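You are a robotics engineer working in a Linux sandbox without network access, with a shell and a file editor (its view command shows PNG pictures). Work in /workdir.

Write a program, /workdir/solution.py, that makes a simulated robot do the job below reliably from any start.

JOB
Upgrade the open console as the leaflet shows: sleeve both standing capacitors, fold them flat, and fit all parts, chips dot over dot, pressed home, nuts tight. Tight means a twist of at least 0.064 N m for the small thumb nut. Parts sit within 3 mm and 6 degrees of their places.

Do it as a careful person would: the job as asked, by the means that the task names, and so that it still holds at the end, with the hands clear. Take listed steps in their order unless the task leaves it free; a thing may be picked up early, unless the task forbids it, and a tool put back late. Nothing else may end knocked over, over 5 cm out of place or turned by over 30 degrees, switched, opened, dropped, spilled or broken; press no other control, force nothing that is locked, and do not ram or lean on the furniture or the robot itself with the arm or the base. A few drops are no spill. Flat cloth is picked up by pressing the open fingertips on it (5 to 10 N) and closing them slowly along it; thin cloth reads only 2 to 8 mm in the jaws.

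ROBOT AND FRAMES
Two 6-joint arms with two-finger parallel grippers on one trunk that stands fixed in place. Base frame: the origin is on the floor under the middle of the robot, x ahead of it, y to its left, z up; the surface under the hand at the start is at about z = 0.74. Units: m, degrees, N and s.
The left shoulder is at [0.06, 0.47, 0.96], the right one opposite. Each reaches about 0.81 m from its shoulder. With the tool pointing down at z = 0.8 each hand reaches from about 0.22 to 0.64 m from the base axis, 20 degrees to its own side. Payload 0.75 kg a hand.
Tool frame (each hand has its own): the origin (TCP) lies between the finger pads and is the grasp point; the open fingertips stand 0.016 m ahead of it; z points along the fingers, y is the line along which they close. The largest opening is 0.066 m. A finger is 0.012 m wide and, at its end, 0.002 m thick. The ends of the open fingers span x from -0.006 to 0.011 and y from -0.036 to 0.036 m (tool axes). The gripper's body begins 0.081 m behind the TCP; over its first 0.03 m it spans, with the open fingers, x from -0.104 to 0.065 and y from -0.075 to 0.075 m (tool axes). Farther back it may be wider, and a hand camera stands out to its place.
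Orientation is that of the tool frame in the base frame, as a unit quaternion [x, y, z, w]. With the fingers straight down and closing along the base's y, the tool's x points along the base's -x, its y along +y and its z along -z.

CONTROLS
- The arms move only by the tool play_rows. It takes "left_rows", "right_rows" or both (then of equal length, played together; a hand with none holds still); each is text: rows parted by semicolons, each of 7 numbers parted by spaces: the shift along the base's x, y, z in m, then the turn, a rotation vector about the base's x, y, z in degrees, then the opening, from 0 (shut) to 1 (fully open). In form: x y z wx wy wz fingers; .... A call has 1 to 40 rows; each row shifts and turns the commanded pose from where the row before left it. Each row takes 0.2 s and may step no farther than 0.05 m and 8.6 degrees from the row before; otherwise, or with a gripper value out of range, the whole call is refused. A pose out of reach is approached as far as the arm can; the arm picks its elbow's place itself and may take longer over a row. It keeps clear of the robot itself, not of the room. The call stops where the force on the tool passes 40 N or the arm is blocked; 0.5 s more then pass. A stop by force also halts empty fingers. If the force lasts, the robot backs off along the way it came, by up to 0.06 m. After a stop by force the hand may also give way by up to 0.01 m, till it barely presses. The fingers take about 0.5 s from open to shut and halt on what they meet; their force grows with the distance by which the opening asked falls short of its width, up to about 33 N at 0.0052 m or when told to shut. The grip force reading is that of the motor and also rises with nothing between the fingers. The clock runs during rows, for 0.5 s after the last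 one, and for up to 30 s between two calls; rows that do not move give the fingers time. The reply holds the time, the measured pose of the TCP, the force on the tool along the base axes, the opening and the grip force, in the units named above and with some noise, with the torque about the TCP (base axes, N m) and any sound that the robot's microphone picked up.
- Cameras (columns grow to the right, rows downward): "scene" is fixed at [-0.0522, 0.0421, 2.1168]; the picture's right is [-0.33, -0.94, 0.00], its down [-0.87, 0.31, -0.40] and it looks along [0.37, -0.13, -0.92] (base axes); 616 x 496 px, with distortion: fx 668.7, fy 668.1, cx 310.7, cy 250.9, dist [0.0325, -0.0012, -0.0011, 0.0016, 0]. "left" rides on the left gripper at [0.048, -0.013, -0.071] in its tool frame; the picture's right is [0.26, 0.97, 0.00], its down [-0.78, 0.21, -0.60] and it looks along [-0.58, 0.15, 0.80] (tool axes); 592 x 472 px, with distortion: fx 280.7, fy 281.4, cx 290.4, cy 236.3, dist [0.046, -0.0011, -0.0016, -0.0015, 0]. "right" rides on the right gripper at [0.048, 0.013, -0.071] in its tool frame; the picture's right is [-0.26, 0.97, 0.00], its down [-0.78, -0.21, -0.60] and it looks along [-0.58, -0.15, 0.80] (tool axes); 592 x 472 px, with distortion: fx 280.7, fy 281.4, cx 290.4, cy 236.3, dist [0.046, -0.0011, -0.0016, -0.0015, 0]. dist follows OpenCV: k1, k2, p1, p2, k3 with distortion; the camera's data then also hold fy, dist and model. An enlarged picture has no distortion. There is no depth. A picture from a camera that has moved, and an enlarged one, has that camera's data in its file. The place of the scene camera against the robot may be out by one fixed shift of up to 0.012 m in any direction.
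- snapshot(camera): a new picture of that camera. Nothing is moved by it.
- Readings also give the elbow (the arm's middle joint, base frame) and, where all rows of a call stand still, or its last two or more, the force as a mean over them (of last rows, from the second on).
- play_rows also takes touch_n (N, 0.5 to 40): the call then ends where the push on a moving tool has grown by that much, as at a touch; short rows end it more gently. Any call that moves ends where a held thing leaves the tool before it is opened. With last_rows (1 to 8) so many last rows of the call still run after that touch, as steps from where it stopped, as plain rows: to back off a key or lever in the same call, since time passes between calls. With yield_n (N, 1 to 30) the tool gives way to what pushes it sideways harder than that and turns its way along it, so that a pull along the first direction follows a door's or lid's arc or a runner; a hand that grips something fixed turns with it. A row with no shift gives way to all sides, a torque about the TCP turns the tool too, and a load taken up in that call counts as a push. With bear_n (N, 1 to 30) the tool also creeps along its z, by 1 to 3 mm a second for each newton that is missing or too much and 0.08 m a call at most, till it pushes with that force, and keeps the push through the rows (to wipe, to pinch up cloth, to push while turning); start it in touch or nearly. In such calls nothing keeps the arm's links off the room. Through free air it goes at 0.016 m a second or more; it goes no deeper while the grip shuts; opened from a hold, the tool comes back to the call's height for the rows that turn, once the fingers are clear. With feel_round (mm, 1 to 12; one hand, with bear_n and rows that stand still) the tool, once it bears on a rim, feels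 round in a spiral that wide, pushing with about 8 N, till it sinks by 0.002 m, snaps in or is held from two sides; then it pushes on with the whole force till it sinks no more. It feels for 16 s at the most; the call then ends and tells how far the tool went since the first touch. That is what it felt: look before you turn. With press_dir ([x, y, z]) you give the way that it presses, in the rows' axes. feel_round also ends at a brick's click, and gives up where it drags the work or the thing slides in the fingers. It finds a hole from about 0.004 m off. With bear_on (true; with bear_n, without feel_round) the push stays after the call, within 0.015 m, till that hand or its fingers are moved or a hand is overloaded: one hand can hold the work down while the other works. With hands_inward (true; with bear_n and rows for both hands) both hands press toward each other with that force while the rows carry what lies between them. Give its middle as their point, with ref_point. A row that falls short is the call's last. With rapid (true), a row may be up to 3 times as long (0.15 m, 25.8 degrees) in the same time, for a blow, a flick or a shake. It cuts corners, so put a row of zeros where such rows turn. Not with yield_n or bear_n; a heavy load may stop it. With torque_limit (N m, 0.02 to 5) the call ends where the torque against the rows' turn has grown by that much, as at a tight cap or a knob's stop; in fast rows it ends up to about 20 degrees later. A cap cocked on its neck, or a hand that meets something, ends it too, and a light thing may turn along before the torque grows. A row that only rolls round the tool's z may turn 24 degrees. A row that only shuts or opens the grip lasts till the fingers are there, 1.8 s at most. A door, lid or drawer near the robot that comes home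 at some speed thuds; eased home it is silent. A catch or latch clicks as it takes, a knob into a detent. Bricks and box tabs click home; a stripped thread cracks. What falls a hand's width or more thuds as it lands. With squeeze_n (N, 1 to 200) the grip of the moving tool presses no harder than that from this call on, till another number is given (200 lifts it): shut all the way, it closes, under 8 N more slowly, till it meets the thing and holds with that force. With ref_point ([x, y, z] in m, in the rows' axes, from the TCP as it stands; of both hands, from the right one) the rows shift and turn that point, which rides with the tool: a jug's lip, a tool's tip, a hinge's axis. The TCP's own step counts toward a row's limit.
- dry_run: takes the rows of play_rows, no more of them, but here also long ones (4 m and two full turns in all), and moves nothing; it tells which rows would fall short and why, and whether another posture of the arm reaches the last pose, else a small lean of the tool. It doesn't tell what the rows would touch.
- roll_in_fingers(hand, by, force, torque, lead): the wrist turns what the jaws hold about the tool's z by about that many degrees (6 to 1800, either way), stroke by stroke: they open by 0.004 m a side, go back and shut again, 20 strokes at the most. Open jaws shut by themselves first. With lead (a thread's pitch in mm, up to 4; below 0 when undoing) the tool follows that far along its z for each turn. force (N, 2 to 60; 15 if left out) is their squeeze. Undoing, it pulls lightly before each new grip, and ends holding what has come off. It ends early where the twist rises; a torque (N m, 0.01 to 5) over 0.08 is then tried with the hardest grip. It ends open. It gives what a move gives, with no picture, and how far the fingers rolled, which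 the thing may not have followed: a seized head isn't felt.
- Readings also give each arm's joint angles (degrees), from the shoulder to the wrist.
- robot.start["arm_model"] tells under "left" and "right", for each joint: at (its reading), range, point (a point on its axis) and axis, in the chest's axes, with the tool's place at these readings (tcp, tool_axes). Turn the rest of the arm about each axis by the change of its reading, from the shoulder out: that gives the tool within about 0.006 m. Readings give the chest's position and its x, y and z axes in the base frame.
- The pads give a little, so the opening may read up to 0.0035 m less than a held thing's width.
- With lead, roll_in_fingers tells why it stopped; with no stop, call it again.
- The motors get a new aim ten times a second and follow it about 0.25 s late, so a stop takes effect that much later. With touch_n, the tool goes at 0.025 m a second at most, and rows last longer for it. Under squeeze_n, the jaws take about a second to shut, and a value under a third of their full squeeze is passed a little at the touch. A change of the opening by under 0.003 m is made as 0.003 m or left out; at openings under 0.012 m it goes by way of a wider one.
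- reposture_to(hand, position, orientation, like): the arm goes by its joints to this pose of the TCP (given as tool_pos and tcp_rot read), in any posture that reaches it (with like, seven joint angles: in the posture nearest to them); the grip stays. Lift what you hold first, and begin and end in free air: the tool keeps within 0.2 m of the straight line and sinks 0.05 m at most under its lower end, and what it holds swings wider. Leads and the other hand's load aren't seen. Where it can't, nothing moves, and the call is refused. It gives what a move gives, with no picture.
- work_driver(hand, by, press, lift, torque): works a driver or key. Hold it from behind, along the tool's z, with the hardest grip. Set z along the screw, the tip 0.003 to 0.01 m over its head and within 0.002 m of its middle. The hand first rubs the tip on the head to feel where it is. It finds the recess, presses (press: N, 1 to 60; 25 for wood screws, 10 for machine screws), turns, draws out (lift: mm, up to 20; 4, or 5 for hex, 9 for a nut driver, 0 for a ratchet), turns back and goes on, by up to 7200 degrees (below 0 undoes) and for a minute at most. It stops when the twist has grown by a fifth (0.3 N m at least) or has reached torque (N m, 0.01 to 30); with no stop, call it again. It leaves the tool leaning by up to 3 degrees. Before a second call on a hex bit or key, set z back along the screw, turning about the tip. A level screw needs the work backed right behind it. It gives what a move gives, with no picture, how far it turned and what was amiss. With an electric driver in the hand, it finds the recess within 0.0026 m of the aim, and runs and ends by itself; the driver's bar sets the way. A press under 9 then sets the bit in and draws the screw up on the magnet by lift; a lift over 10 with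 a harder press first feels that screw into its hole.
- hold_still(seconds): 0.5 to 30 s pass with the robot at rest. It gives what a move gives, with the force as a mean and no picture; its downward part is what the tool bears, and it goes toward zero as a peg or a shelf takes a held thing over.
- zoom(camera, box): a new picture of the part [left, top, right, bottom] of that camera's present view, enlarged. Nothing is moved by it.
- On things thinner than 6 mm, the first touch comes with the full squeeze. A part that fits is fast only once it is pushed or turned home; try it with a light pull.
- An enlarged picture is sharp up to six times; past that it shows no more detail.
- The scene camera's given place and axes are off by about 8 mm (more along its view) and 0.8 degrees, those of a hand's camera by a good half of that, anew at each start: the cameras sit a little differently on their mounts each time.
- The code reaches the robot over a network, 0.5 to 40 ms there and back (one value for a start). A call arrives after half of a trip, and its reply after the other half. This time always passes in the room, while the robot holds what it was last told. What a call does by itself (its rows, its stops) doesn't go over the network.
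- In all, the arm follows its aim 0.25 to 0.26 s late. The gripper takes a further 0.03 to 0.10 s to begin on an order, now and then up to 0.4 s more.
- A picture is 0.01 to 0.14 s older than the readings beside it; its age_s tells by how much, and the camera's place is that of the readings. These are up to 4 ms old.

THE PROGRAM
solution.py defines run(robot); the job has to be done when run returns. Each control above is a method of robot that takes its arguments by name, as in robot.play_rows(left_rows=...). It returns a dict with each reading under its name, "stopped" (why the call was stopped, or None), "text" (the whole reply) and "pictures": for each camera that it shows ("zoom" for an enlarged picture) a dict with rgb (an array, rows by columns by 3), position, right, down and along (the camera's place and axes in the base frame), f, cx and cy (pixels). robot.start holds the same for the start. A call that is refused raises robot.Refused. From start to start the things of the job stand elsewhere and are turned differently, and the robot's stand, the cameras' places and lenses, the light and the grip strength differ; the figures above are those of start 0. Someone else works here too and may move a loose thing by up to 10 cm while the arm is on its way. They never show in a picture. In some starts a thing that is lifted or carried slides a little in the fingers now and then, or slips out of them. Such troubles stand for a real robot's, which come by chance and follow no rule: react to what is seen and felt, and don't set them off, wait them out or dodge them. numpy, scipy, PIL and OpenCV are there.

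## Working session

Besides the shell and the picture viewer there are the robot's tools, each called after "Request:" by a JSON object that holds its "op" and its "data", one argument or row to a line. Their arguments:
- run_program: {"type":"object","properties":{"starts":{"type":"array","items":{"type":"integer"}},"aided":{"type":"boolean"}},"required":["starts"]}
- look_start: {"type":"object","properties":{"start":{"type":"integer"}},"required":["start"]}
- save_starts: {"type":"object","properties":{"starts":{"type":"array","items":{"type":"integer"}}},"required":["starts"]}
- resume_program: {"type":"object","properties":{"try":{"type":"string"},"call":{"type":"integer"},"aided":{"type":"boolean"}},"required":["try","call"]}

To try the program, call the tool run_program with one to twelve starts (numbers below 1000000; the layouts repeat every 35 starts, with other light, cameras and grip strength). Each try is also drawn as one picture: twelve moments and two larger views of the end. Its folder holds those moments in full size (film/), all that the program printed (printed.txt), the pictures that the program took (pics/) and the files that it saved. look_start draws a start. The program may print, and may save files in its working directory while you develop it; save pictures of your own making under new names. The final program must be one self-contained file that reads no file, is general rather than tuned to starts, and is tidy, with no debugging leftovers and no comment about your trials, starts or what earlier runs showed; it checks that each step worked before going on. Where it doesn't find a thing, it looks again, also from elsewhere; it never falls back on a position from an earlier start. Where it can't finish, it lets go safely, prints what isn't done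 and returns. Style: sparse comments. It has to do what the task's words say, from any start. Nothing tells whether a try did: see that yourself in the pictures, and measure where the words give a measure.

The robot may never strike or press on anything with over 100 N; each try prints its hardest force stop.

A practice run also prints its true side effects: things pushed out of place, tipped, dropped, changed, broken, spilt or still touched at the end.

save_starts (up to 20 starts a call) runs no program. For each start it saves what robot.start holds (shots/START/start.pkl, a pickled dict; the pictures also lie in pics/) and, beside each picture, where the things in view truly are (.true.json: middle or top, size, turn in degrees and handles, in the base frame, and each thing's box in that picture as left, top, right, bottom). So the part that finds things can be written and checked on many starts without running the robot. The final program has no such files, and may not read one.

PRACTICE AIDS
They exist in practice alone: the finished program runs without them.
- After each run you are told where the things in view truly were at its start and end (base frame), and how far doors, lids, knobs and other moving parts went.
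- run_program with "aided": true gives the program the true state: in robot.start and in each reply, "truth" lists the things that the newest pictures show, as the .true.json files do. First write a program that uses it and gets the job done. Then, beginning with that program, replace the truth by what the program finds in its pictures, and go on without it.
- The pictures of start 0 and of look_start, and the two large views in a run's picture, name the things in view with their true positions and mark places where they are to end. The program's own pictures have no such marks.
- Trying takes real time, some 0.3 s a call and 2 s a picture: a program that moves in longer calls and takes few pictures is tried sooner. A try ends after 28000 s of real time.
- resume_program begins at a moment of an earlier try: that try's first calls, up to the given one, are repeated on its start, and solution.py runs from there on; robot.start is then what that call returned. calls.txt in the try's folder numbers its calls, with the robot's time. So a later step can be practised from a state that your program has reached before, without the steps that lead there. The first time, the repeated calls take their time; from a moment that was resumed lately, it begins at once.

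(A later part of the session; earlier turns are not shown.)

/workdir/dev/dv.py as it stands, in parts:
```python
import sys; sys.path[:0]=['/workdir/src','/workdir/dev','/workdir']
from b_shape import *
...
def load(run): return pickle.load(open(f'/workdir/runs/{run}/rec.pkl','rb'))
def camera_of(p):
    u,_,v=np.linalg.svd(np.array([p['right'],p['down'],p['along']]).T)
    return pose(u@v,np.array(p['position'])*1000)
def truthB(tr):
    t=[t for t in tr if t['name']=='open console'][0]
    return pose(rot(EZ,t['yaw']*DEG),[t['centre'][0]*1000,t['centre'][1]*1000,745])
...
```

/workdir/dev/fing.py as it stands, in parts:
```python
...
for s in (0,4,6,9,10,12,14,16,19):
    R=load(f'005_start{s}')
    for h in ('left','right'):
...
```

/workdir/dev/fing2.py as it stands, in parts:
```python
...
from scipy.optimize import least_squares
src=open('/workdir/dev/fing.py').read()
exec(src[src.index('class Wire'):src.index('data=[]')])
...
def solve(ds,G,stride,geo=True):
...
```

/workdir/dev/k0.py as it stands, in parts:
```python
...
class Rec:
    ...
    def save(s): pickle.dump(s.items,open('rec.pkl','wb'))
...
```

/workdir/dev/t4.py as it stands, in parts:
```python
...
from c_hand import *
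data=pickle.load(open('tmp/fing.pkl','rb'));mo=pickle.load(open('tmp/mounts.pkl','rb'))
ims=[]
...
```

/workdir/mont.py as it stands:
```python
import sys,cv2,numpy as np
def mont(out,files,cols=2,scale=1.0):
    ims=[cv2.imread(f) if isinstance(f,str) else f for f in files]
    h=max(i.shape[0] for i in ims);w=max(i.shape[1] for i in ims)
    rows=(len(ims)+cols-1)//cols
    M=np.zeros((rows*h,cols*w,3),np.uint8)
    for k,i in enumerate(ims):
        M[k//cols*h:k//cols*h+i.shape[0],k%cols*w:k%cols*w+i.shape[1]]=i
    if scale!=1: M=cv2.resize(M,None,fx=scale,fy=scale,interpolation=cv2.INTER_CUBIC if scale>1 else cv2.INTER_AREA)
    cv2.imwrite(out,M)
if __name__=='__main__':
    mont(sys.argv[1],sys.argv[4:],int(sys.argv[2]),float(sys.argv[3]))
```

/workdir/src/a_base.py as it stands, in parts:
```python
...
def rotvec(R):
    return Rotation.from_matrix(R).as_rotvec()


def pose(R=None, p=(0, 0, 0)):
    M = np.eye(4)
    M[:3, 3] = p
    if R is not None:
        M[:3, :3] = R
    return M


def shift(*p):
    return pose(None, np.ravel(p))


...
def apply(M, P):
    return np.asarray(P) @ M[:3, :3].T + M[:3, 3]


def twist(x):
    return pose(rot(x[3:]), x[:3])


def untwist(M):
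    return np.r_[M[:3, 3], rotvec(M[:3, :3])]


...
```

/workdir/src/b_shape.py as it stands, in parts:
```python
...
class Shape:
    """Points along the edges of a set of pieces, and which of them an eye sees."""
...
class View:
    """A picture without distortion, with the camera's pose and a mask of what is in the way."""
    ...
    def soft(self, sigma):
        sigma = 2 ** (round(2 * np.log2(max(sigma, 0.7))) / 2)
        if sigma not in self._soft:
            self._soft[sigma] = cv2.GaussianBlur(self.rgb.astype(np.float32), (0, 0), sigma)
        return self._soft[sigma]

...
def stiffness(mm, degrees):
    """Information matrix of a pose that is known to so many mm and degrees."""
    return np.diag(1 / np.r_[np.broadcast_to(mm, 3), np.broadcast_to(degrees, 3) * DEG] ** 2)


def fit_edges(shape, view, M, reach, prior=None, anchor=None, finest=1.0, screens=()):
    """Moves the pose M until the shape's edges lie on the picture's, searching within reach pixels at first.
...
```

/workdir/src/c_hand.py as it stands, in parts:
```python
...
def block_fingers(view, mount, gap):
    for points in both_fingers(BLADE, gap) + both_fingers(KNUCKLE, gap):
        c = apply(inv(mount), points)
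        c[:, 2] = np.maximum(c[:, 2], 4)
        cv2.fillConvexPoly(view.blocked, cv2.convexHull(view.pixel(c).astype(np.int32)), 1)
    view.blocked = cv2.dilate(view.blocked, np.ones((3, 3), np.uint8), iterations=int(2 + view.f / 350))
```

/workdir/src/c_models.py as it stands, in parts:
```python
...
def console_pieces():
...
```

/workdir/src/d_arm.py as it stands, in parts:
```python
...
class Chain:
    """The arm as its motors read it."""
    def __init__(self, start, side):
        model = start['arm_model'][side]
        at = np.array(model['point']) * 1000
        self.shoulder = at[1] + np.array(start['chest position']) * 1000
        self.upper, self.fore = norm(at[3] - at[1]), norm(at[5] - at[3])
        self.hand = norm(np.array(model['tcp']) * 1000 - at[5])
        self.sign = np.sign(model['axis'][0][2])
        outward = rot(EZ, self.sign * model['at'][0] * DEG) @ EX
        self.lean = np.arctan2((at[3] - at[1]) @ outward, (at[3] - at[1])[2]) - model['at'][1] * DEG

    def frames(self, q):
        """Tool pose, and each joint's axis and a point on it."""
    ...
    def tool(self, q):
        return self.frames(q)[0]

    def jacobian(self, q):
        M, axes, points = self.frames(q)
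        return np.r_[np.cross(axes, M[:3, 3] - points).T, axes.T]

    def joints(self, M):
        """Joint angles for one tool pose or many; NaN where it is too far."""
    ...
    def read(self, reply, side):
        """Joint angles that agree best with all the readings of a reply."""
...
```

View /workdir/tmp/a.png

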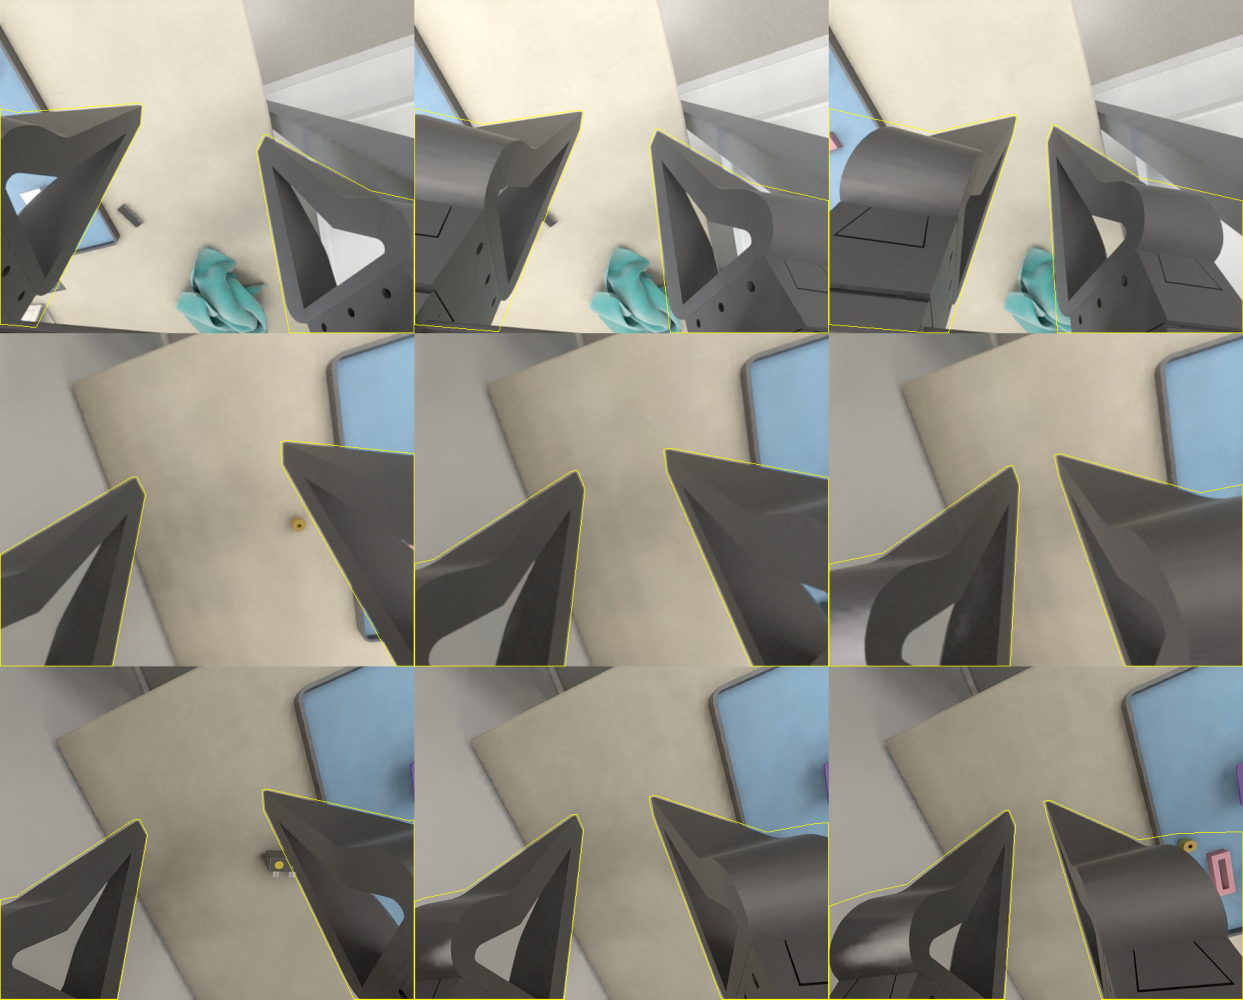

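```bash
cd /workdir && cat > dev/cal1.py <<'E'
from dv import *
from c_hand import *
from d_arm import *
import sys,time
mo=pickle.load(open('tmp/mounts.pkl','rb'))
S=Shape(console_pieces(),2.0)
def green_start(view,B):
    a=view.soft(1.5);g=((a[...,1]-np.maximum(a[...,0],a[...,2])*1.05)>8)&(view.blocked==0)
    return g
out=[]
for s in map(int,sys.argv[1:]):
    R=load(f'005_start{s}');st=R[0]['start'];B=truthB(R[0]['things'])
    for h in ('left','right'):
        ch=Chain(st,h);TC=mo[s,h]
        its=[it for it in R if it['cam']==h and it['tag'] in('cal','cal2')]
        E=None;res={}
        def attempt(it,E,reach):
            q=ch.read(it['r'],h);T=ch.tool(q)
            v=View(it['pic'],T@E@TC);block_fingers(v,TC,66)
            f=fit_edges(S,v,B,reach,stiffness(30,10))
            if f.score>0.45: f=fit_edges(S,v,f.pose,8,stiffness(30,10))
            return f,v,q,T
        rng=np.random.default_rng(0)
        for k in range(200):
            it=its[k%len(its)]
            E=pose(rot(rng.normal(0,3*DEG,3)*(k>=len(its))))
            f,v,q,T=attempt(it,E,35)
            if f.score>0.65: break
        good=[]
        for rep in range(3):
            for i,it in enumerate(its):
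                if i in res: continue
                if good:
                    q=ch.read(it['r'],h)
                    J=np.concatenate([g[0] for g in good]);y=np.concatenate([g[1] for g in good])
                    d=np.linalg.solve(J.T@J+np.eye(6)*(1/(3*DEG))**2,J.T@y)
                    E=inv(ch.tool(q))@ch.tool(q+d)
                elif it is not its[k%len(its)]: continue
                f,v,q,T=attempt(it,E,35 if not good or rep else 20)
                if f.score>0.6:
                    Tt=B@inv(f.pose)@v.camera@inv(TC)
                    w=1/np.repeat([3,1*DEG],3)
                    good.append((ch.jacobian(q)*w[:,None],np.r_[Tt[:3,3]-T[:3,3],rotvec(Tt[:3,:3]@T[:3,:3].T)]*w))
                    res[i]=dict(s=s,h=h,i=i,tag=it['tag'],q=q,r=it['r'],cam=inv(f.pose)@v.camera,info=f.info,score=f.score,seen=f.seen,B=B,TC=TC,given=camera_of(it['pic']))
        print(s,h,k,len(res),len(its),np.array([res[i]['score'] for i in sorted(res)]),flush=True)
        out+=[res[i] for i in sorted(res)]
    pickle.dump((out,{k:v for k,v in st.items() if k in('arm_model','chest position')}),open(f'tmp/cal_{s}.pkl','wb'));out=[]
E
export OMP_NUM_THREADS=1; (time python3 dev/cal1.py 0 4 6 9 10 &  python3 dev/cal1.py 12 14 16 19; wait) 2>&1
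```

```text
0 left 0 13 13 [0.66 0.67 0.84 0.76 0.76 0.77 0.73 0.78 0.8  0.61 0.66 0.66 0.65]
12 left 0 10 12 [0.66 0.63 0.79 0.77 0.78 0.67 0.79 0.79 0.73 0.74]
0 right 0 12 12 [0.82 0.81 0.83 0.81 0.82 0.85 0.82 0.82 0.78 0.85 0.81 0.81]
12 right 0 12 12 [0.82 0.82 0.71 0.74 0.74 0.76 0.8  0.78 0.78 0.74 0.69 0.7 ]
4 left 0 11 11 [0.78 0.79 0.75 0.69 0.69 0.7  0.74 0.76 0.8  0.74 0.74]
14 left 0 8 11 [0.75 0.67 0.65 0.7  0.69 0.75 0.72 0.74]
4 right 0 13 13 [0.78 0.79 0.75 0.72 0.72 0.77 0.73 0.84 0.83 0.75 0.74 0.79 0.79]
14 right 0 13 13 [0.86 0.86 0.81 0.79 0.85 0.84 0.82 0.83 0.8  0.87 0.86 0.74 0.74]
6 left 0 11 13 [0.77 0.77 0.76 0.6  0.6  0.61 0.66 0.66 0.73 0.73 0.72]
16 left 0 12 13 [0.67 0.69 0.65 0.8  0.8  0.77 0.76 0.77 0.81 0.74 0.65 0.66]
6 right 0 12 12 [0.79 0.82 0.73 0.78 0.75 0.76 0.75 0.85 0.86 0.8  0.79 0.8 ]
16 right 1 13 13 [0.75 0.74 0.79 0.75 0.74 0.78 0.72 0.82 0.83 0.78 0.74 0.76 0.77]
19 left 0 12 12 [0.72 0.72 0.84 0.69 0.67 0.76 0.83 0.83 0.68 0.75 0.81 0.81]
9 left 0 10 13 [0.78 0.79 0.75 0.74 0.81 0.83 0.83 0.77 0.77 0.77]
9 right 0 8 8 [0.75 0.74 0.87 0.76 0.85 0.85 0.79 0.87]
19 right 0 13 13 [0.85 0.85 0.84 0.82 0.84 0.83 0.84 0.82 0.82 0.82 0.85 0.82 0.81]
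10 left 2 8 10 [0.67 0.8  0.71 0.79 0.69 0.78 0.7  0.71]
10 right 0 10 10 [0.75 0.65 0.74 0.75 0.72 0.71 0.72 0.66 0.62 0.63]

real	0m51.720s
user	0m50.023s
sys	0m0.779s
```

```bash
cd /workdir && cat > dev/cal2.py <<'E'
from dv import *
from d_arm import *
from scipy.optimize import least_squares
SS=(0,4,6,9,10,12,14,16,19)
D={s:pickle.load(open(f'tmp/cal_{s}.pkl','rb')) for s in SS}
def grav(ch,q):
    M,ax,pt=ch.frames(q)
    masses=[(0.8,(pt[0]+pt[2])/2,2),(0.7,(pt[2]+pt[3])/2,3),(0.5,pt[3]+40*M[:3,2],5),(0.7,apply(M,[0,0,-95]),6)]
    t=np.zeros(6)
    for m,p,n in masses: t[:n]+=np.sum(np.cross(p-pt[:n],-9.81*m*EZ)*ax[:n],1)/1000
    return t
def fit(obs,ch,sig,ret=False):
    names=list(sig);sg=np.concatenate([sig[n] for n in names]);cut=np.cumsum([len(sig[n]) for n in names])[:-1]
    G=[grav(ch,o['q']) for o in obs]
    def errs(x):
        P=dict(zip(names,np.split(x*sg,cut)));E=[]
        for o,g in zip(obs,G):
            q=o['q']+P['off']*DEG
            if 'sag' in P: q=q+P['sag']*DEG*g
            if 'sgn' in P: q=q+P['sgn']*DEG*np.tanh(g/0.05)
            if 'gain' in P: q=q+P['gain']*DEG*(o['q']-[0,.6,1.2,0,1.4,0])
            T=ch.tool(q)
            if 'base' in P: T=shift(ch.shoulder)@twist(P['base']*[1,1,1,DEG,DEG,DEG])@shift(-ch.shoulder)@T
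            if 'mount' in P: T=T@twist(P['mount']*[1,1,1,DEG,DEG,DEG])
            Tm=o['B']@o['cam']@inv(o['TC'])
            E.append((untwist(inv(T)@Tm),T,Tm))
        return E,P
    Ws=[]
    for o in obs:
        # info: board twist -> tool twist
        X=inv(o['cam']@inv(o['TC']));A=np.zeros((6,6));A[:3,:3]=A[3:,3:]=X[:3,:3]
        p=X[:3,3];A[:3,3:]=np.array([[0,-p[2],p[1]],[p[2],0,-p[0]],[-p[1],p[0],0]])@X[:3,:3]
        C=A@np.linalg.inv(o['info'])@A.T*.3+np.linalg.inv(stiffness(.3,.1));Ws.append(np.linalg.cholesky(np.linalg.inv(C)).T)
    f=lambda x:np.r_[np.concatenate([W@e[0] for W,e in zip(Ws,errs(x)[0])]),x]
    x=np.zeros(len(sg))
    for i in range(3):
        f0=f(x);J=np.array([(f(x+1e-4*e)-f0)/1e-4 for e in np.eye(len(x))]).T
        w=1/np.sqrt(1+(f0/2.5)**2) if i else np.ones(len(f0));w[-len(x):]=1
        x=x-np.linalg.lstsq(J*w[:,None],f0*w,rcond=None)[0]
    E,P=errs(x);return np.array([e[0] for e in E])/[1,1,1,DEG,DEG,DEG],P
if __name__=='__main__':
  base=dict(off=[3]*6,base=[1,1,.3,.01,.01,.3])
  models={'off':base,'+sag':dict(base,sag=[.01,.5,.5,2,2,.01]),'+mount':dict(base,mount=[2,2,2,.5,.5,.5]),'+sag+mount':dict(base,sag=[.01,.5,.5,2,2,.01],mount=[2,2,2,.5,.5,.5]),
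   '+sgn':dict(base,sag=[.01,.5,.5,2,2,.01],mount=[2,2,2,.5,.5,.5],sgn=[.01,.01,.01,1,1,.01]),
   '+gain':dict(base,sag=[.01,.5,.5,2,2,.01],mount=[2,2,2,.5,.5,.5],gain=[1]*6),
   'all':dict(off=[3]*6,base=[3,3,3,.5,.5,.5],sag=[.01,.5,.5,2,2,.01],mount=[2,2,2,.5,.5,.5],gain=[1]*6,sgn=[.01,.01,.01,1,1,.01])}
  for name,sig in models.items():
    A=[];Ps=[]
    for s in SS:
        for h in ('left','right'):
            obs=[o for o in D[s][0] if o['h']==h and o['score']>0.65]
            e,P=fit(obs,Chain(D[s][1],h),sig);A.append(e);Ps.append(P)
    A=np.concatenate(A);print(name,'med',np.median(np.abs(A),0)*1.48,'p95',np.percentile(np.abs(A),95,0))
    if name in('+sag+mount','all'):
        for k in sig: X=np.array([P[k] for P in Ps]);print('   ',k,'L',X[::2].mean(0),'R',X[1::2].mean(0),'sd',X.std(0))
E
export OMP_NUM_THREADS=1; time python3 dev/cal2.py
```

```text
off med [1.42 0.62 0.34 0.17 0.16 0.09] p95 [2.33 1.44 0.74 0.43 0.38 0.24]
+sag med [1.35 0.56 0.3  0.16 0.18 0.08] p95 [2.42 1.43 0.64 0.42 0.4  0.23]
+mount med [0.35 0.35 0.25 0.13 0.15 0.07] p95 [0.89 1.22 0.6  0.36 0.34 0.19]
+sag+mount med [0.36 0.38 0.25 0.12 0.14 0.07] p95 [0.88 1.09 0.57 0.34 0.32 0.16]
    off L [ 0.32 -0.09 -0.17 -0.54  0.42 -0.01] R [-0.14  0.02  0.24  0.34  0.1   0.17] sd [0.86 0.32 0.74 2.07 1.26 2.4 ]
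    base L [ 0.84 -0.22  0.09 -0.    0.    0.  ] R [ 0.57 -0.02  0.06 -0.   -0.   -0.  ] sd [2.75 1.14 0.09 0.   0.   0.01]
    sag L [-0.    0.01  0.06  0.02 -0.05  0.  ] R [-0.    0.   -0.06  0.04  0.   -0.  ] sd [0.   0.01 0.16 0.34 0.25 0.  ]
    mount L [ 1.49  0.09 -0.81  0.08 -0.06 -0.  ] R [ 1.56  0.16 -1.29 -0.02 -0.1   0.  ] sd [0.21 0.24 0.89 0.09 0.07 0.07]
+sgn med [0.35 0.37 0.24 0.13 0.13 0.07] p95 [0.89 1.05 0.58 0.34 0.31 0.17]
+gain med [0.34 0.35 0.21 0.12 0.13 0.06] p95 [0.79 1.02 0.61 0.35 0.29 0.15]
all med [0.23 0.23 0.18 0.09 0.08 0.05] p95 [0.65 0.69 0.48 0.23 0.2  0.11]
    off L [ 0.26  0.05 -0.27 -0.51  0.32 -0.03] R [-0.02  0.06 -0.02  0.33  0.06  0.29] sd [0.76 0.65 0.8  2.04 1.21 2.35]
    base L [ 0.77  0.2   1.71 -0.02  0.04  0.01] R [ 0.91 -1.04  1.41 -0.03 -0.02 -0.  ] sd [4.2  1.87 1.05 0.18 0.23 0.02]
    sag L [ 0.    0.01  0.06 -0.18  0.13 -0.  ] R [ 0.    0.02 -0.02  0.28  0.16  0.  ] sd [0.   0.06 0.15 0.49 0.52 0.  ]
    mount L [ 1.56  0.06 -0.39  0.09 -0.06 -0.  ] R [ 1.45  0.17 -0.86 -0.02 -0.08  0.01] sd [0.2  0.14 0.71 0.09 0.04 0.07]
    gain L [-0.04 -0.06  0.03 -0.17  0.08  0.01] R [-0.02 -0.02  0.07  0.13  0.11  0.02] sd [0.18 0.19 0.14 0.32 0.19 0.02]
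    sgn L [-0.    0.   -0.    0.01  0.06  0.  ] R [ 0.    0.   -0.    0.01 -0.    0.  ] sd [0.   0.   0.   0.06 0.11 0.  ]
real	1m4.597s
user	1m4.316s
sys	0m0.143s
```

```bash
cd /workdir
cat > dev/t5.py <<'E'
from dv import *
from d_arm import *
rows=[]
for s in (0,4,6,9,10,12,14,16,19):
    st=pickle.load(open(f'tmp/cal_{s}.pkl','rb'))[1]
    for h,qc0,r0,qc,r1,n in pickle.load(open(f'runs/005_start{s}/dyn.pkl','rb')):
        ch=Chain(st,h);q0=ch.read(r0,h);q1=ch.read(r1,h)
        rows.append(np.r_[s,h=='left',n,(qc0-q0)/DEG,(qc-q0)/DEG,(q1-q0)/DEG,q0/DEG])
A=np.array(rows);np.save('tmp/dyn.npy',A)
W,H=500,400;ims=[]
cols=[(255,0,0),(0,160,0),(0,0,255),(200,0,200),(0,170,220),(120,120,0),(0,0,0),(255,140,0),(100,100,255)]
ss=sorted(set(A[:,0]))
for j in range(6):
    im=np.full((H,W,3),255,np.uint8);sc=70
    for g in np.arange(-3,3.1,.5):
        cv2.line(im,(int(W/2+g*sc),0),(int(W/2+g*sc),H),(220,220,220));cv2.line(im,(0,int(H/2-g*sc*2)),(W,int(H/2-g*sc*2)),(220,220,220))
    cv2.line(im,(W//2,0),(W//2,H),(0,0,0));cv2.line(im,(0,H//2),(W,H//2),(0,0,0))
    for r in A:
        x=r[9+j];y=r[9+j]-r[15+j]
        cv2.circle(im,(int(W/2+x*sc),int(H/2-y*sc*2)),2,cols[ss.index(r[0])],-1 if r[1] else 1)
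    cv2.putText(im,f'j{j}: x=cmd-q0, y=cmd-q1 (grid .5deg)',(5,15),0,.5,(0,0,0));ims.append(im)
mont('tmp/a.png',ims,3,1)
E
python3 dev/t5.py
```

```text
(no output)
```

View /workdir/tmp/a.png

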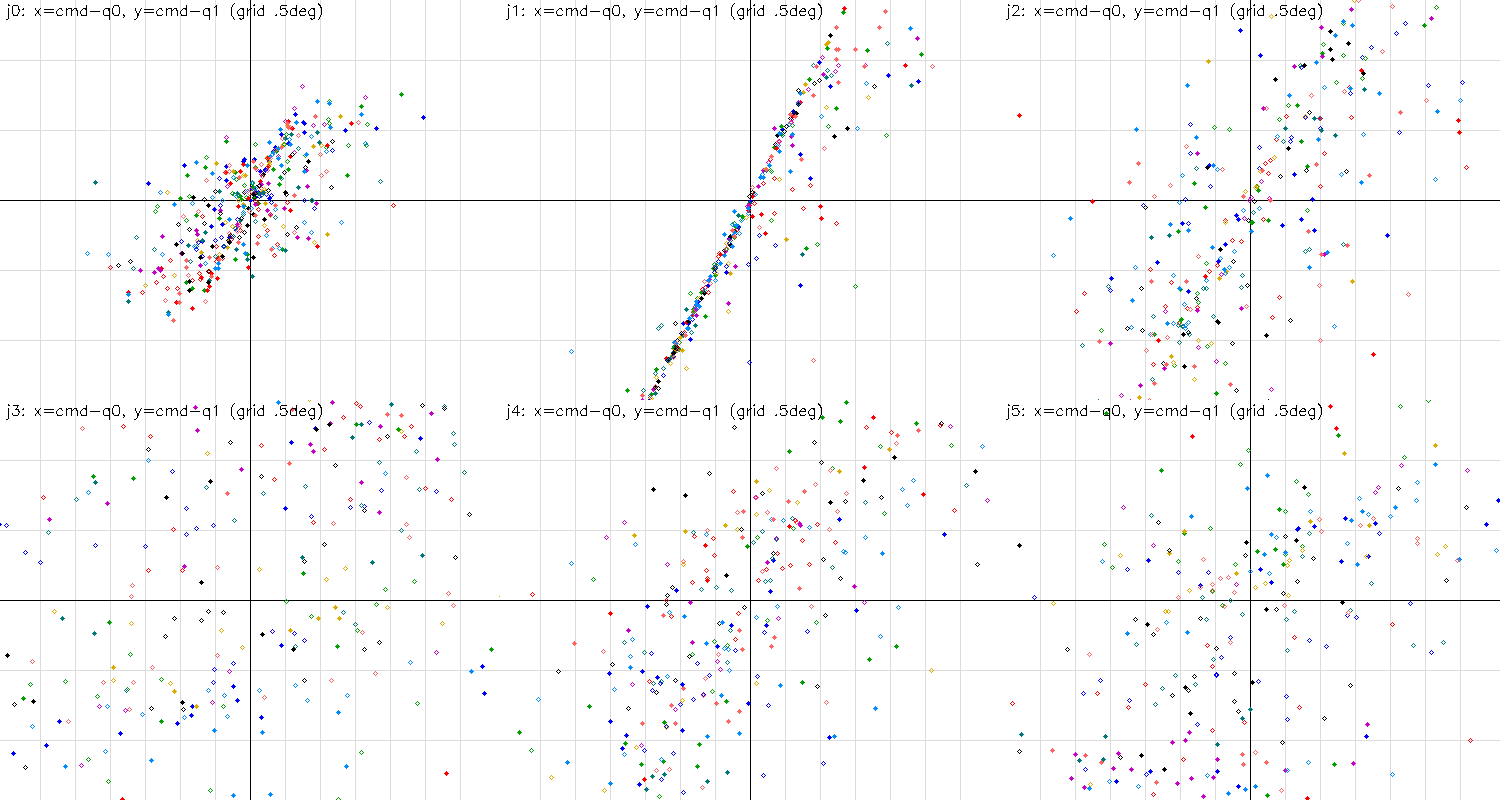

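```bash
cd /workdir && cat > dev/t5.py <<'E'
from dv import *
A=np.load('tmp/dyn.npy')
for s,l in ((9,1),(12,0)):
    B=A[(A[:,0]==s)&(A[:,1]==l)]
    print(s,l)
    for r in B[:21]:
        print(int(r[2]),' | '.join(f'{r[9+j]-r[3+j]:5.2f} {r[15+j]:5.2f} {r[9+j]-r[15+j]:5.2f}' for j in range(6)))
print('cols: dcmd, dq, cmd-q')
E
python3 dev/t5.py
```

```text
9 1
1  0.44  0.14  0.12 | -1.23  0.03 -4.08 | -0.69 -0.35  4.92 |  0.85  0.76  0.84 |  0.81  0.74 -5.08 |  1.17  0.68 -1.14
2 -1.09 -0.59 -0.38 |  2.18 -0.06 -1.85 | -0.13  0.18  4.61 | -3.71 -3.44  0.57 |  0.34  0.24 -4.98 | -0.56 -0.49 -1.21
1  0.46  0.10 -0.03 | -1.05  0.15 -3.04 |  2.61  2.35  4.87 |  2.10  1.67  1.00 | -0.14 -0.19 -4.92 |  0.11 -0.08 -1.02
2 -0.15  0.01 -0.19 |  0.01 -0.10 -2.93 | -1.55 -0.38  3.70 |  0.85  1.22  0.62 | -1.08 -1.05 -4.95 |  0.16  0.09 -0.95
1  0.45  0.15  0.12 | -0.23 -0.07 -3.10 | -2.11 -2.60  4.18 | -4.36 -3.88  0.15 |  0.69  0.73 -4.99 | -0.94 -0.79 -1.09
2  0.06  0.11  0.06 | -0.10  0.05 -3.25 |  1.25  1.46  3.97 |  7.33  6.45  1.02 | -0.03 -0.37 -4.65 |  1.60  1.73 -1.22
1 -0.80 -0.50 -0.25 |  0.40  0.03 -2.88 |  1.19  1.90  3.26 | -1.96 -1.17  0.24 | -0.85 -1.46 -4.04 | -0.74 -0.75 -1.21
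1 -0.22 -0.00 -0.18 |  0.19  0.02 -0.04 |  0.04  0.09  1.36 |  1.16  0.55 -2.14 |  0.69  0.18 -2.84 | -2.72 -1.57  1.67
2  0.43  0.33 -0.07 | -1.34 -0.03 -1.35 | -0.73 -0.32  0.96 |  0.41  0.35 -2.08 | -0.11  0.61 -3.57 |  1.78  1.52  1.93
1  0.56  0.54 -0.06 |  1.47  0.02  0.10 |  1.64  1.29  1.30 |  0.84  0.95 -2.19 | -0.11 -0.28 -3.39 |  1.00  0.68  2.25
2 -1.30 -0.84 -0.52 |  0.51  0.22  0.39 | -1.11 -0.47  0.66 | -1.32 -1.22 -2.29 |  1.19  1.05 -3.25 | -0.66 -0.38  1.97
1  0.22  0.00 -0.30 | -0.68 -0.00 -0.28 | -1.41 -1.09  0.33 |  0.67 -0.01 -1.61 | -2.29 -1.86 -3.67 |  1.00  1.26  1.70
2  0.59  0.40 -0.11 | -0.49  0.01 -0.78 |  0.69 -0.21  1.23 | -4.78 -3.42 -2.97 |  1.16  0.57 -3.08 | -0.89 -1.56  2.37
1 -0.60 -0.24 -0.47 |  1.38  0.14  0.46 | -0.19  0.01  1.02 |  1.12  0.74 -2.59 | -0.77 -0.15 -3.70 |  0.74  0.20  2.91
1 -0.56 -0.55 -0.22 | -0.16  0.07 -0.83 | -0.32  0.04  2.33 | -0.48 -0.15  1.06 |  1.69  1.22 -3.39 |  0.85  0.27 -1.31
2  0.38  0.05  0.11 |  0.62  0.27 -0.48 |  0.60  0.47  2.45 |  2.85  2.31  1.60 | -1.98 -1.74 -3.64 | -2.09 -1.53 -1.87
1 -0.04  0.01  0.05 | -1.49  0.01 -1.98 |  0.28  0.10  2.63 | -1.71 -1.05  0.93 |  0.00 -0.07 -3.56 |  1.34  0.74 -1.27
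2  0.77  0.73  0.10 |  1.68  0.44 -0.74 |  0.20  0.37  2.47 |  0.93  0.62  1.24 |  0.38  0.09 -3.27 |  0.60  0.73 -1.40
1 -1.35 -0.99 -0.26 | -2.54 -0.06 -3.21 |  0.13  0.08  2.52 |  2.37  1.82  1.79 | -1.03 -0.51 -3.79 | -0.98 -0.23 -2.16
2  1.06  0.59  0.21 |  1.68 -0.10 -1.43 | -0.02  0.46  2.04 | -3.82 -2.72  0.69 |  1.42  0.56 -2.94 |  1.23  0.07 -1.00
1 -0.64 -0.35 -0.08 | -1.34 -0.04 -2.73 | -2.88 -3.21  2.37 |  0.18 -0.24  1.11 | -0.14  0.69 -3.77 |  0.17  0.44 -1.28
12 0
1  1.12  0.90 -0.00 |  0.07  0.10 -0.94 | -0.61 -0.99  0.23 | -0.12 -0.02  0.81 | -1.16 -0.78 -0.60 |  0.72  0.66 -0.14
2 -1.67 -1.18 -0.49 | -0.77  0.00 -1.72 |  0.63  1.21 -0.35 |  2.10  1.72  1.19 |  0.82  0.10  0.13 | -0.48 -0.48 -0.14
1  0.56 -0.00  0.07 |  0.37 -0.11 -1.24 | -0.31 -0.04 -0.63 | -4.07 -3.36  0.48 | -1.40 -0.69 -0.58 | -1.12 -0.62 -0.63
2  0.01  0.23 -0.15 |  0.97  0.02 -0.29 | -0.33 -0.06 -0.90 |  1.37  0.87  0.98 |  1.75  0.94  0.23 |  2.37  1.63  0.11
1  0.52  0.49 -0.13 | -0.94 -0.03 -1.21 |  1.38  0.06  0.42 |  1.79  1.40  1.38 | -0.56  0.12 -0.45 | -1.46 -0.59 -0.75
2 -0.73 -0.42 -0.44 |  0.12  0.00 -1.09 | -0.53  0.42 -0.54 | -2.00 -1.42  0.80 | -1.06 -1.13 -0.37 | -0.88 -1.31 -0.32
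1  0.20  0.03 -0.26 | -1.16 -0.47 -1.78 |  1.32  1.15 -0.37 |  2.26  1.57  1.49 |  0.67  0.16  0.14 |  0.22  0.00 -0.10
1  1.14  0.88 -0.00 | -1.49 -0.31 -2.23 |  0.59  0.14 -0.09 | -1.04 -0.78  0.57 | -0.45 -0.05 -0.22 |  0.88  0.72 -0.08
2 -0.77 -0.43 -0.33 |  0.70 -0.17 -1.36 | -0.78  0.10 -0.96 |  1.86  1.64  0.79 |  0.60 -0.06  0.43 | -0.44 -0.09 -0.43
1  0.23  0.00 -0.10 |  1.59  0.02  0.21 |  0.84  0.51 -0.63 | -3.27 -3.20  0.72 |  0.17  0.02  0.58 |  3.19  3.07 -0.31
2 -0.39 -0.10 -0.40 | -1.27  0.00 -1.06 | -0.38  0.02 -1.02 |  2.21  1.81  1.11 | -1.07 -0.58  0.09 | -5.37 -4.85 -0.83
1  0.20  0.00 -0.20 | -0.35 -0.02 -1.40 |  0.40  0.01 -0.63 | -0.92 -0.57  0.76 | -0.04 -0.36  0.41 |  0.04 -0.18 -0.60
2 -0.16 -0.04 -0.33 |  1.87  0.01  0.46 |  0.12  0.32 -0.83 |  1.62  1.32  1.06 | -0.23 -0.31  0.49 |  2.94  2.66 -0.32
1  0.49  0.13  0.03 | -0.94 -0.01 -0.47 | -1.56 -1.36 -1.04 |  2.00  2.15  0.91 |  3.15  3.19  0.45 | -0.74 -0.52 -0.54
1  0.34  0.30  0.15 |  1.10  0.85  1.12 |  1.82  1.66 -0.32 |  1.64  1.67  0.49 | -0.13  0.03  0.29 | -0.24 -0.70  0.02
2 -0.38 -0.26  0.04 | -2.37 -0.36 -0.89 | -1.07 -0.10 -1.28 | -2.26 -1.12 -0.65 |  1.35  0.95  0.70 | -1.43 -2.01  0.61
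1 -0.13 -0.00 -0.09 | -0.42 -0.39 -0.92 |  0.26 -0.12 -0.90 |  2.24  0.92  0.67 | -1.40 -0.77  0.07 |  0.82  1.50 -0.07
2  0.78  0.32  0.37 |  1.82 -0.06  0.96 | -1.27 -0.73 -1.44 |  0.83  1.68 -0.18 | -0.88 -1.29  0.48 |  0.92  0.37  0.48
1 -1.73 -1.01 -0.36 |  0.15  0.19  0.93 |  0.49 -0.04 -0.90 | -4.41 -4.75  0.16 |  2.61  2.27  0.82 |  0.06  0.90 -0.36
2  2.22  1.73  0.13 | -1.09  0.03 -0.19 | -1.12 -1.40 -0.62 |  0.50  0.99 -0.33 | -2.61 -1.48 -0.31 |  1.11  0.44  0.31
1 -1.75 -1.35 -0.27 |  1.35  0.27  0.89 | -0.76 -0.54 -0.83 |  1.67  1.43 -0.09 |  0.05 -0.33  0.07 | -0.58 -0.27 -0.00
cols: dcmd, dq, cmd-q
```

```bash
cd /workdir && cat > solution.py <<'E'
import sys; sys.path[:0]=['/workdir/dev','/workdir/src']
from d_arm import *
import pickle
def run(robot):
    rng=np.random.default_rng(1);log=[]
    for h,P in (('right',[(450,-120,850),(400,-330,830)]),('left',[(440,60,850)])):
        ch=Chain(robot.start,h)
        for p in P:
            cmd=pose(rot(EY,np.pi),p)
            r=robot.reposture_to(hand=h,position=[v/1000 for v in p],orientation=[0,1,0,0])
            q0=ch.joints(cmd)
            def note(tag,r): log.append((h,tag,ch.joints(cmd),ch.read(r,h),{k:v for k,v in r.items() if k.startswith(h) or k=='t'}))
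            note('rep',r);print(r['text'][:300])
            def go(q,n):
                nonlocal cmd
                M=ch.tool(q);d=np.r_[(M[:3,3]-cmd[:3,3])/1000,rotvec(M[:3,:3]@cmd[:3,:3].T)/DEG]
                cmd=M
                return robot.play_rows(**{h+'_rows':';'.join([' '.join(f'{x:.6f}' for x in d)+' 1']+['0 0 0 0 0 0 1']*n)})
            for k in range(3): note('hold',robot.hold_still(seconds=1))
            A=np.array([1,3,1.6,1.6,1.6,1.6])*DEG*[1,.8,1,1,1,1]
            for x in list(np.arange(1,9)/8)+list(1-np.arange(1,17)/8)+list(-1+np.arange(1,9)/8):
                note('ramp',go(q0+A*x*[1,1,-1,1,1,1],1))
            for k in range(10):
                note('step',go(q0+A*rng.uniform(-1,1,6)*.8,0))
                note('hold',robot.hold_still(seconds=.5));note('hold',robot.hold_still(seconds=.5));note('hold',robot.hold_still(seconds=2))
        robot.reposture_to(hand=h,position=[.3,.42 if h=='left' else -.45,1.0],orientation=[0,1,0,0])
    pickle.dump(log,open('dyn.pkl','wb'))
E
```

```text
(no output)
```

Request:
{"op": "run_program", "data": {
  "starts": [9,12],
  "aided": true
}}

```text
start 9: the program ran to its end; ended at 268 s after 230 calls; force stops 0; side effects: none; picture: runs/006_start9/film.png
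truly, at the start (base frame, m): open console middle [0.475, -0.05, 0.766], turned -90.0 degrees; shrink sleeve middle [0.278, -0.164, 0.744], turned -67.0 degrees; shrink sleeve middle [0.493, 0.286, 0.749], turned -9.0 degrees; nylon spacer middle [0.286, 0.099, 0.746], turned 127.0 degrees; nylon spacer middle [0.315, -0.302, 0.751], turned -78.0 degrees; heat sink middle [0.573, 0.162, 0.757], turned 45.0 degrees; cartridge guide middle [0.555, -0.26, 0.758], turned -90.0 degrees; static memory chip middle [0.269, 0.173, 0.744], turned 178.0 degrees; static memory chip middle [0.311, 0.257, 0.754], turned -12.0 degrees; boot chip middle [0.535, 0.308, 0.751], turned -169.0 degrees; upgrade card middle [0.42, -0.285, 0.761], turned -90.0 degrees; small thumb nut middle [0.354, -0.285, 0.751], turned 124.0 degrees; small thumb nut middle [0.344, -0.46, 0.747], turned -119.0 degrees; graphics chip middle [0.49, -0.255, 0.757], turned -90.0 degrees; modulator lid middle [0.52, 0.245, 0.757], turned -90.0 degrees; jack block middle [0.54, -0.387, 0.758], turned 85.0 degrees
truly, at the end (base frame, m): open console middle [0.475, -0.05, 0.766], turned -90.0 degrees; shrink sleeve middle [0.278, -0.164, 0.744], turned -67.0 degrees; nylon spacer middle [0.286, 0.099, 0.746], turned 127.0 degrees; nylon spacer middle [0.315, -0.302, 0.751], turned -78.0 degrees; heat sink middle [0.573, 0.162, 0.757], turned 45.0 degrees; cartridge guide middle [0.555, -0.26, 0.758], turned -90.0 degrees; static memory chip middle [0.269, 0.173, 0.744], turned 178.0 degrees; static memory chip middle [0.311, 0.257, 0.754], turned -12.0 degrees; boot chip middle [0.535, 0.308, 0.751], turned -169.0 degrees; upgrade card middle [0.42, -0.285, 0.761], turned -90.0 degrees; small thumb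 nut middle [0.354, -0.285, 0.751], turned 124.0 degrees; small thumb nut middle [0.344, -0.46, 0.747], turned -119.0 degrees; graphics chip middle [0.49, -0.255, 0.757], turned -90.0 degrees; modulator lid middle [0.52, 0.245, 0.757], turned -90.0 degrees; jack block middle [0.54, -0.387, 0.758], turned 85.0 degrees
t: 1.6
left_tool_pos: [0.2828, 0.0634, 1.0435]
left_tcp_rot: [0.0, 1.0, 0.006, -0.004]
left_force: [1.8, -3.3, 2.9]
left_ft_torque: [0.22, 0.05, 0.01]
left_finger_gap: 0.0659
left_gripper_force: 0.1
left_joint angles: [61.2, 22.0, 0.0, 62.7, 0.1, 96.1, 61.2]
left_elbow: [0.141, 0.3231, 1.2161]
right
t: 89.8
left_tool_pos: [0.2828, 0.0633, 1.0436]
left_tcp_rot: [0.0, 1.0, 0.004, -0.004]
left_force: [0.6, -1.0, -0.7]
left_ft_torque: [0.01, 0.0, 0.03]
left_finger_gap: 0.0659
left_gripper_force: 0.0
left_joint angles: [61.2, 21.9, 0.0, 62.8, 0.2, 95.9, 61.1]
left_elbow: [0.141, 0.3231, 1.2161]
righ
t: 179.1
left_tool_pos: [0.4348, 0.0624, 0.8427]
left_tcp_rot: [-0.001, 1.0, 0.009, -0.01]
left_force: [-11.1, 11.4, 1.9]
left_ft_torque: [0.16, 0.22, 0.02]
left_finger_gap: 0.0659
left_gripper_force: 0.0
left_joint angles: [47.4, 49.4, 0.0, 53.6, 0.1, 78.5, 47.5]
left_elbow: [0.241, 0.2741, 1.1101]

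start 12: the program ran to its end; ended at 267 s after 230 calls; force stops 0; side effects: none; picture: runs/006_start12/film.png
truly, at the start (base frame, m): open console middle [0.475, -0.05, 0.766], turned -90.0 degrees; shrink sleeve middle [0.396, 0.151, 0.749], turned -1.0 degrees; shrink sleeve middle [0.384, 0.219, 0.749], turned 4.0 degrees; nylon spacer middle [0.329, -0.166, 0.751], turned 67.0 degrees; nylon spacer middle [0.465, -0.326, 0.751], turned -64.0 degrees; heat sink middle [0.543, 0.153, 0.757], turned -71.0 degrees; cartridge guide middle [0.555, -0.26, 0.758], turned -90.0 degrees; static memory chip middle [0.43, 0.15, 0.757], turned -90.0 degrees; static memory chip middle [0.597, 0.194, 0.752], turned -103.0 degrees; boot chip middle [0.439, 0.333, 0.744], turned 16.0 degrees; upgrade card middle [0.307, -0.277, 0.759], turned 123.0 degrees; small thumb nut middle [0.525, -0.327, 0.751], turned 107.0 degrees; small thumb nut middle [0.488, -0.443, 0.747], turned -98.0 degrees; graphics chip middle [0.423, -0.255, 0.754], turned -11.0 degrees; modulator lid middle [0.52, 0.245, 0.757], turned -90.0 degrees; jack block middle [0.317, -0.387, 0.759], turned -179.0 degrees
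truly, at the end (base frame, m): open console middle [0.475, -0.05, 0.766], turned -90.0 degrees; shrink sleeve middle [0.396, 0.151, 0.749], turned -1.0 degrees; shrink sleeve middle [0.384, 0.219, 0.749], turned 4.0 degrees; nylon spacer middle [0.329, -0.166, 0.751], turned 67.0 degrees; nylon spacer middle [0.465, -0.326, 0.751], turned -64.0 degrees; heat sink middle [0.543, 0.153, 0.757], turned -71.0 degrees; cartridge guide middle [0.555, -0.26, 0.758], turned -90.0 degrees; static memory chip middle [0.43, 0.15, 0.757], turned -90.0 degrees; static memory chip middle [0.597, 0.194, 0.752], turned -103.0 degrees; boot chip middle [0.439, 0.333, 0.744], turned 16.0 degrees; upgrade card middle [0.307, -0.277, 0.759], turned 123.0 degrees; small thumb nut middle [0.525, -0.327, 0.751], turned 107.0 degrees; small thumb nut middle [0.488, -0.443, 0.747], turned -98.0 degrees; graphics chip middle [0.423, -0.255, 0.754], turned -11.0 degrees; modulator lid middle [0.52, 0.245, 0.757], turned -90.0 degrees; jack block middle [0.317, -0.387, 0.759], turned -179.0 degrees
t: 1.4
left_tool_pos: [0.3542, -0.0011, 0.9831]
left_tcp_rot: [0.001, 1.0, 0.007, -0.004]
left_force: [3.2, -5.3, 1.8]
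left_ft_torque: [0.08, -0.02, 0.03]
left_finger_gap: 0.0659
left_gripper_force: 0.0
left_joint angles: [58.0, 50.1, 0.0, 25.1, 0.0, 105.7, 57.8]
left_elbow: [0.2021, 0.2419, 1.1071]
t: 89.2
left_tool_pos: [0.354, -0.0009, 0.9832]
left_tcp_rot: [0.002, 1.0, 0.007, -0.005]
left_force: [-0.8, 1.5, -1.2]
left_ft_torque: [-0.05, -0.03, 0.0]
left_finger_gap: 0.0659
left_gripper_force: 0.0
left_joint angles: [58.0, 50.1, 0.0, 25.2, 0.1, 105.7, 57.8]
left_elbow: [0.2021, 0.2419, 1.1071
t: 178.4
left_tool_pos: [0.4348, 0.063, 0.8263]
left_tcp_rot: [-0.001, 1.0, 0.018, -0.014]
left_force: [12.3, -12.2, -0.6]
left_ft_torque: [0.1, 0.16, 0.01]
left_finger_gap: 0.0659
left_gripper_force: 0.0
left_joint angles: [47.4, 51.5, 0.0, 52.8, -0.2, 78.3, 47.4]
left_elbow: [0.244, 0.2701, 1.1]
r
```

```bash
cd /workdir && cat > dev/t5.py <<'E'
from dv import *
W,H=300,260;ims=[]
for s in (9,12):
    L=pickle.load(open(f'runs/006_start{s}/dyn.pkl','rb'))
    n=len(L)//3
    for b in range(3):
        B=L[b*n:(b+1)*n];q0=B[0][2]
        print(s,B[0][0],'after rep e',(B[0][2]-B[0][3])/DEG,'3s later',(B[3][2]-B[3][3])/DEG)
        if b==1: continue
        for j in range(6):
            im=np.full((H,W,3),255,np.uint8);sc=45
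            for g in np.arange(-3,3.1,.5):
                cv2.line(im,(int(W/2+g*sc),0),(int(W/2+g*sc),H),(220,220,220));cv2.line(im,(0,int(H/2-g*sc)),(W,int(H/2-g*sc)),(220,220,220))
            cv2.line(im,(W//2,0),(W//2,H),(0,0,0));cv2.line(im,(0,H//2),(W,H//2),(0,0,0))
            P=np.array([[W/2+(r[2][j]-q0[j])/DEG*sc,H/2-(r[2][j]-r[3][j])/DEG*sc] for r in B if r[1]=='ramp']).astype(np.int32)
            cv2.polylines(im,[P],False,(200,0,0),1)
            for p in P: cv2.circle(im,tuple(p),2,(0,0,200),-1)
            cv2.putText(im,f'{s} {B[0][0]} j{j} e vs cmd',(5,15),0,.5,(0,0,0));ims.append(im)
mont('tmp/a.png',ims,6,1)
L=pickle.load(open(f'runs/006_start9/dyn.pkl','rb'));B=L[:len(L)//3]
for i in range(36,len(B),4):
    print(' | '.join(f'{(B[i][2][j]-B[i-1][3][j])/DEG:5.2f}>'+' '.join(f'{(B[i+k][2][j]-B[i+k][3][j])/DEG:5.2f}' for k in range(4)) for j in range(5)))
E
python3 dev/t5.py
```

```text
9 right after rep e [ 0.08 -0.18 -0.97  0.02 -0.13  0.1 ] 3s later [-0.01 -0.39 -0.6   0.12 -0.1   0.05]
9 right after rep e [-0.16 -2.17  0.4  -0.09 -0.6   0.01] 3s later [-0.12 -2.    0.08 -0.08 -0.41  0.08]
9 left after rep e [ 0.16 -0.41 -0.65  0.17 -0.44  0.29] 3s later [ 0.15 -0.6  -0.34  0.13 -0.35  0.23]
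12 right after rep e [ 0.21 -0.35 -0.78 -0.12 -0.43  0.23] 3s later [ 0.17 -0.54 -0.45 -0.17 -0.35  0.22]
12 right after rep e [-0.05 -2.25  0.5  -0.43 -0.53  0.17] 3s later [-0.06 -2.07  0.21 -0.39 -0.42  0.15]
12 left after rep e [ 0.23 -2.53  0.16 -0.14 -0.3   0.29] 3s later [ 0.14 -2.39 -0.01 -0.25 -0.19  0.2 ]
 0.02> 0.06  0.05  0.09  0.08 |  1.27>-0.34 -0.44 -0.47 -0.49 | -1.41>-0.75 -0.58 -0.53 -0.47 |  1.42> 0.13  0.03 -0.08 -0.06 | -0.55>-0.20 -0.21 -0.21 -0.17
 0.59> 0.19  0.11  0.11  0.11 | -2.57>-2.61 -2.59 -2.57 -2.41 |  0.56> 0.24 -0.03 -0.05 -0.24 | -2.42>-0.35 -0.15 -0.15 -0.16 |  0.96> 0.19  0.21  0.20  0.25
-0.69>-0.21 -0.18 -0.19 -0.14 | -0.96>-0.93 -0.93 -0.94 -0.96 | -0.87>-0.67 -0.70 -0.65 -0.59 |  0.93> 0.33  0.36  0.36  0.30 | -1.33>-0.24 -0.02 -0.04 -0.03
-0.34>-0.01  0.03  0.03  0.02 | -2.98>-2.94 -2.75 -2.74 -2.69 |  0.56> 0.19 -0.00 -0.02 -0.04 | -0.14>-0.10  0.00  0.00 -0.00 |  0.87> 0.31  0.31  0.29  0.22
 1.24> 0.05  0.05  0.05  0.04 | -0.92>-0.95 -0.96 -0.96 -0.97 | -0.58>-0.18 -0.08 -0.05  0.01 | -0.01> 0.02 -0.01  0.01  0.00 | -0.61>-0.65 -0.63 -0.64 -0.53
-0.67>-0.16 -0.17 -0.15 -0.19 | -3.31>-2.80 -2.75 -2.65 -2.57 |  0.22>-0.01  0.03 -0.12 -0.18 |  1.28> 0.00 -0.02 -0.06  0.05 |  0.63> 0.43  0.34  0.41  0.35
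-0.96>-0.03 -0.04 -0.03 -0.03 | -0.99>-0.99 -1.00 -1.00 -1.01 | -0.60>-0.56 -0.54 -0.53 -0.50 | -1.78>-0.41 -0.19 -0.19 -0.21 |  0.43> 0.10  0.09  0.10  0.11
 0.86> 0.23  0.22  0.22  0.19 | -2.04>-2.02 -2.00 -2.00 -1.96 |  0.47> 0.04 -0.01 -0.01 -0.09 |  0.93> 0.08  0.06  0.06  0.05 | -0.23>-0.07 -0.07 -0.08 -0.06
-0.52>-0.18 -0.17 -0.16 -0.08 |  0.19>-0.32 -0.34 -0.34 -0.44 | -0.49>-0.51 -0.53 -0.51 -0.43 |  0.76> 0.17  0.17  0.18  0.11 | -0.88>-0.31 -0.21 -0.20 -0.18
-0.01> 0.02  0.01  0.01 -0.08 | -3.27>-2.98 -2.94 -2.93 -2.84 |  0.01> 0.03  0.05  0.06  0.05 |  0.30> 0.18  0.18  0.17  0.29 |  1.57> 0.17  0.04  0.00 -0.04
```

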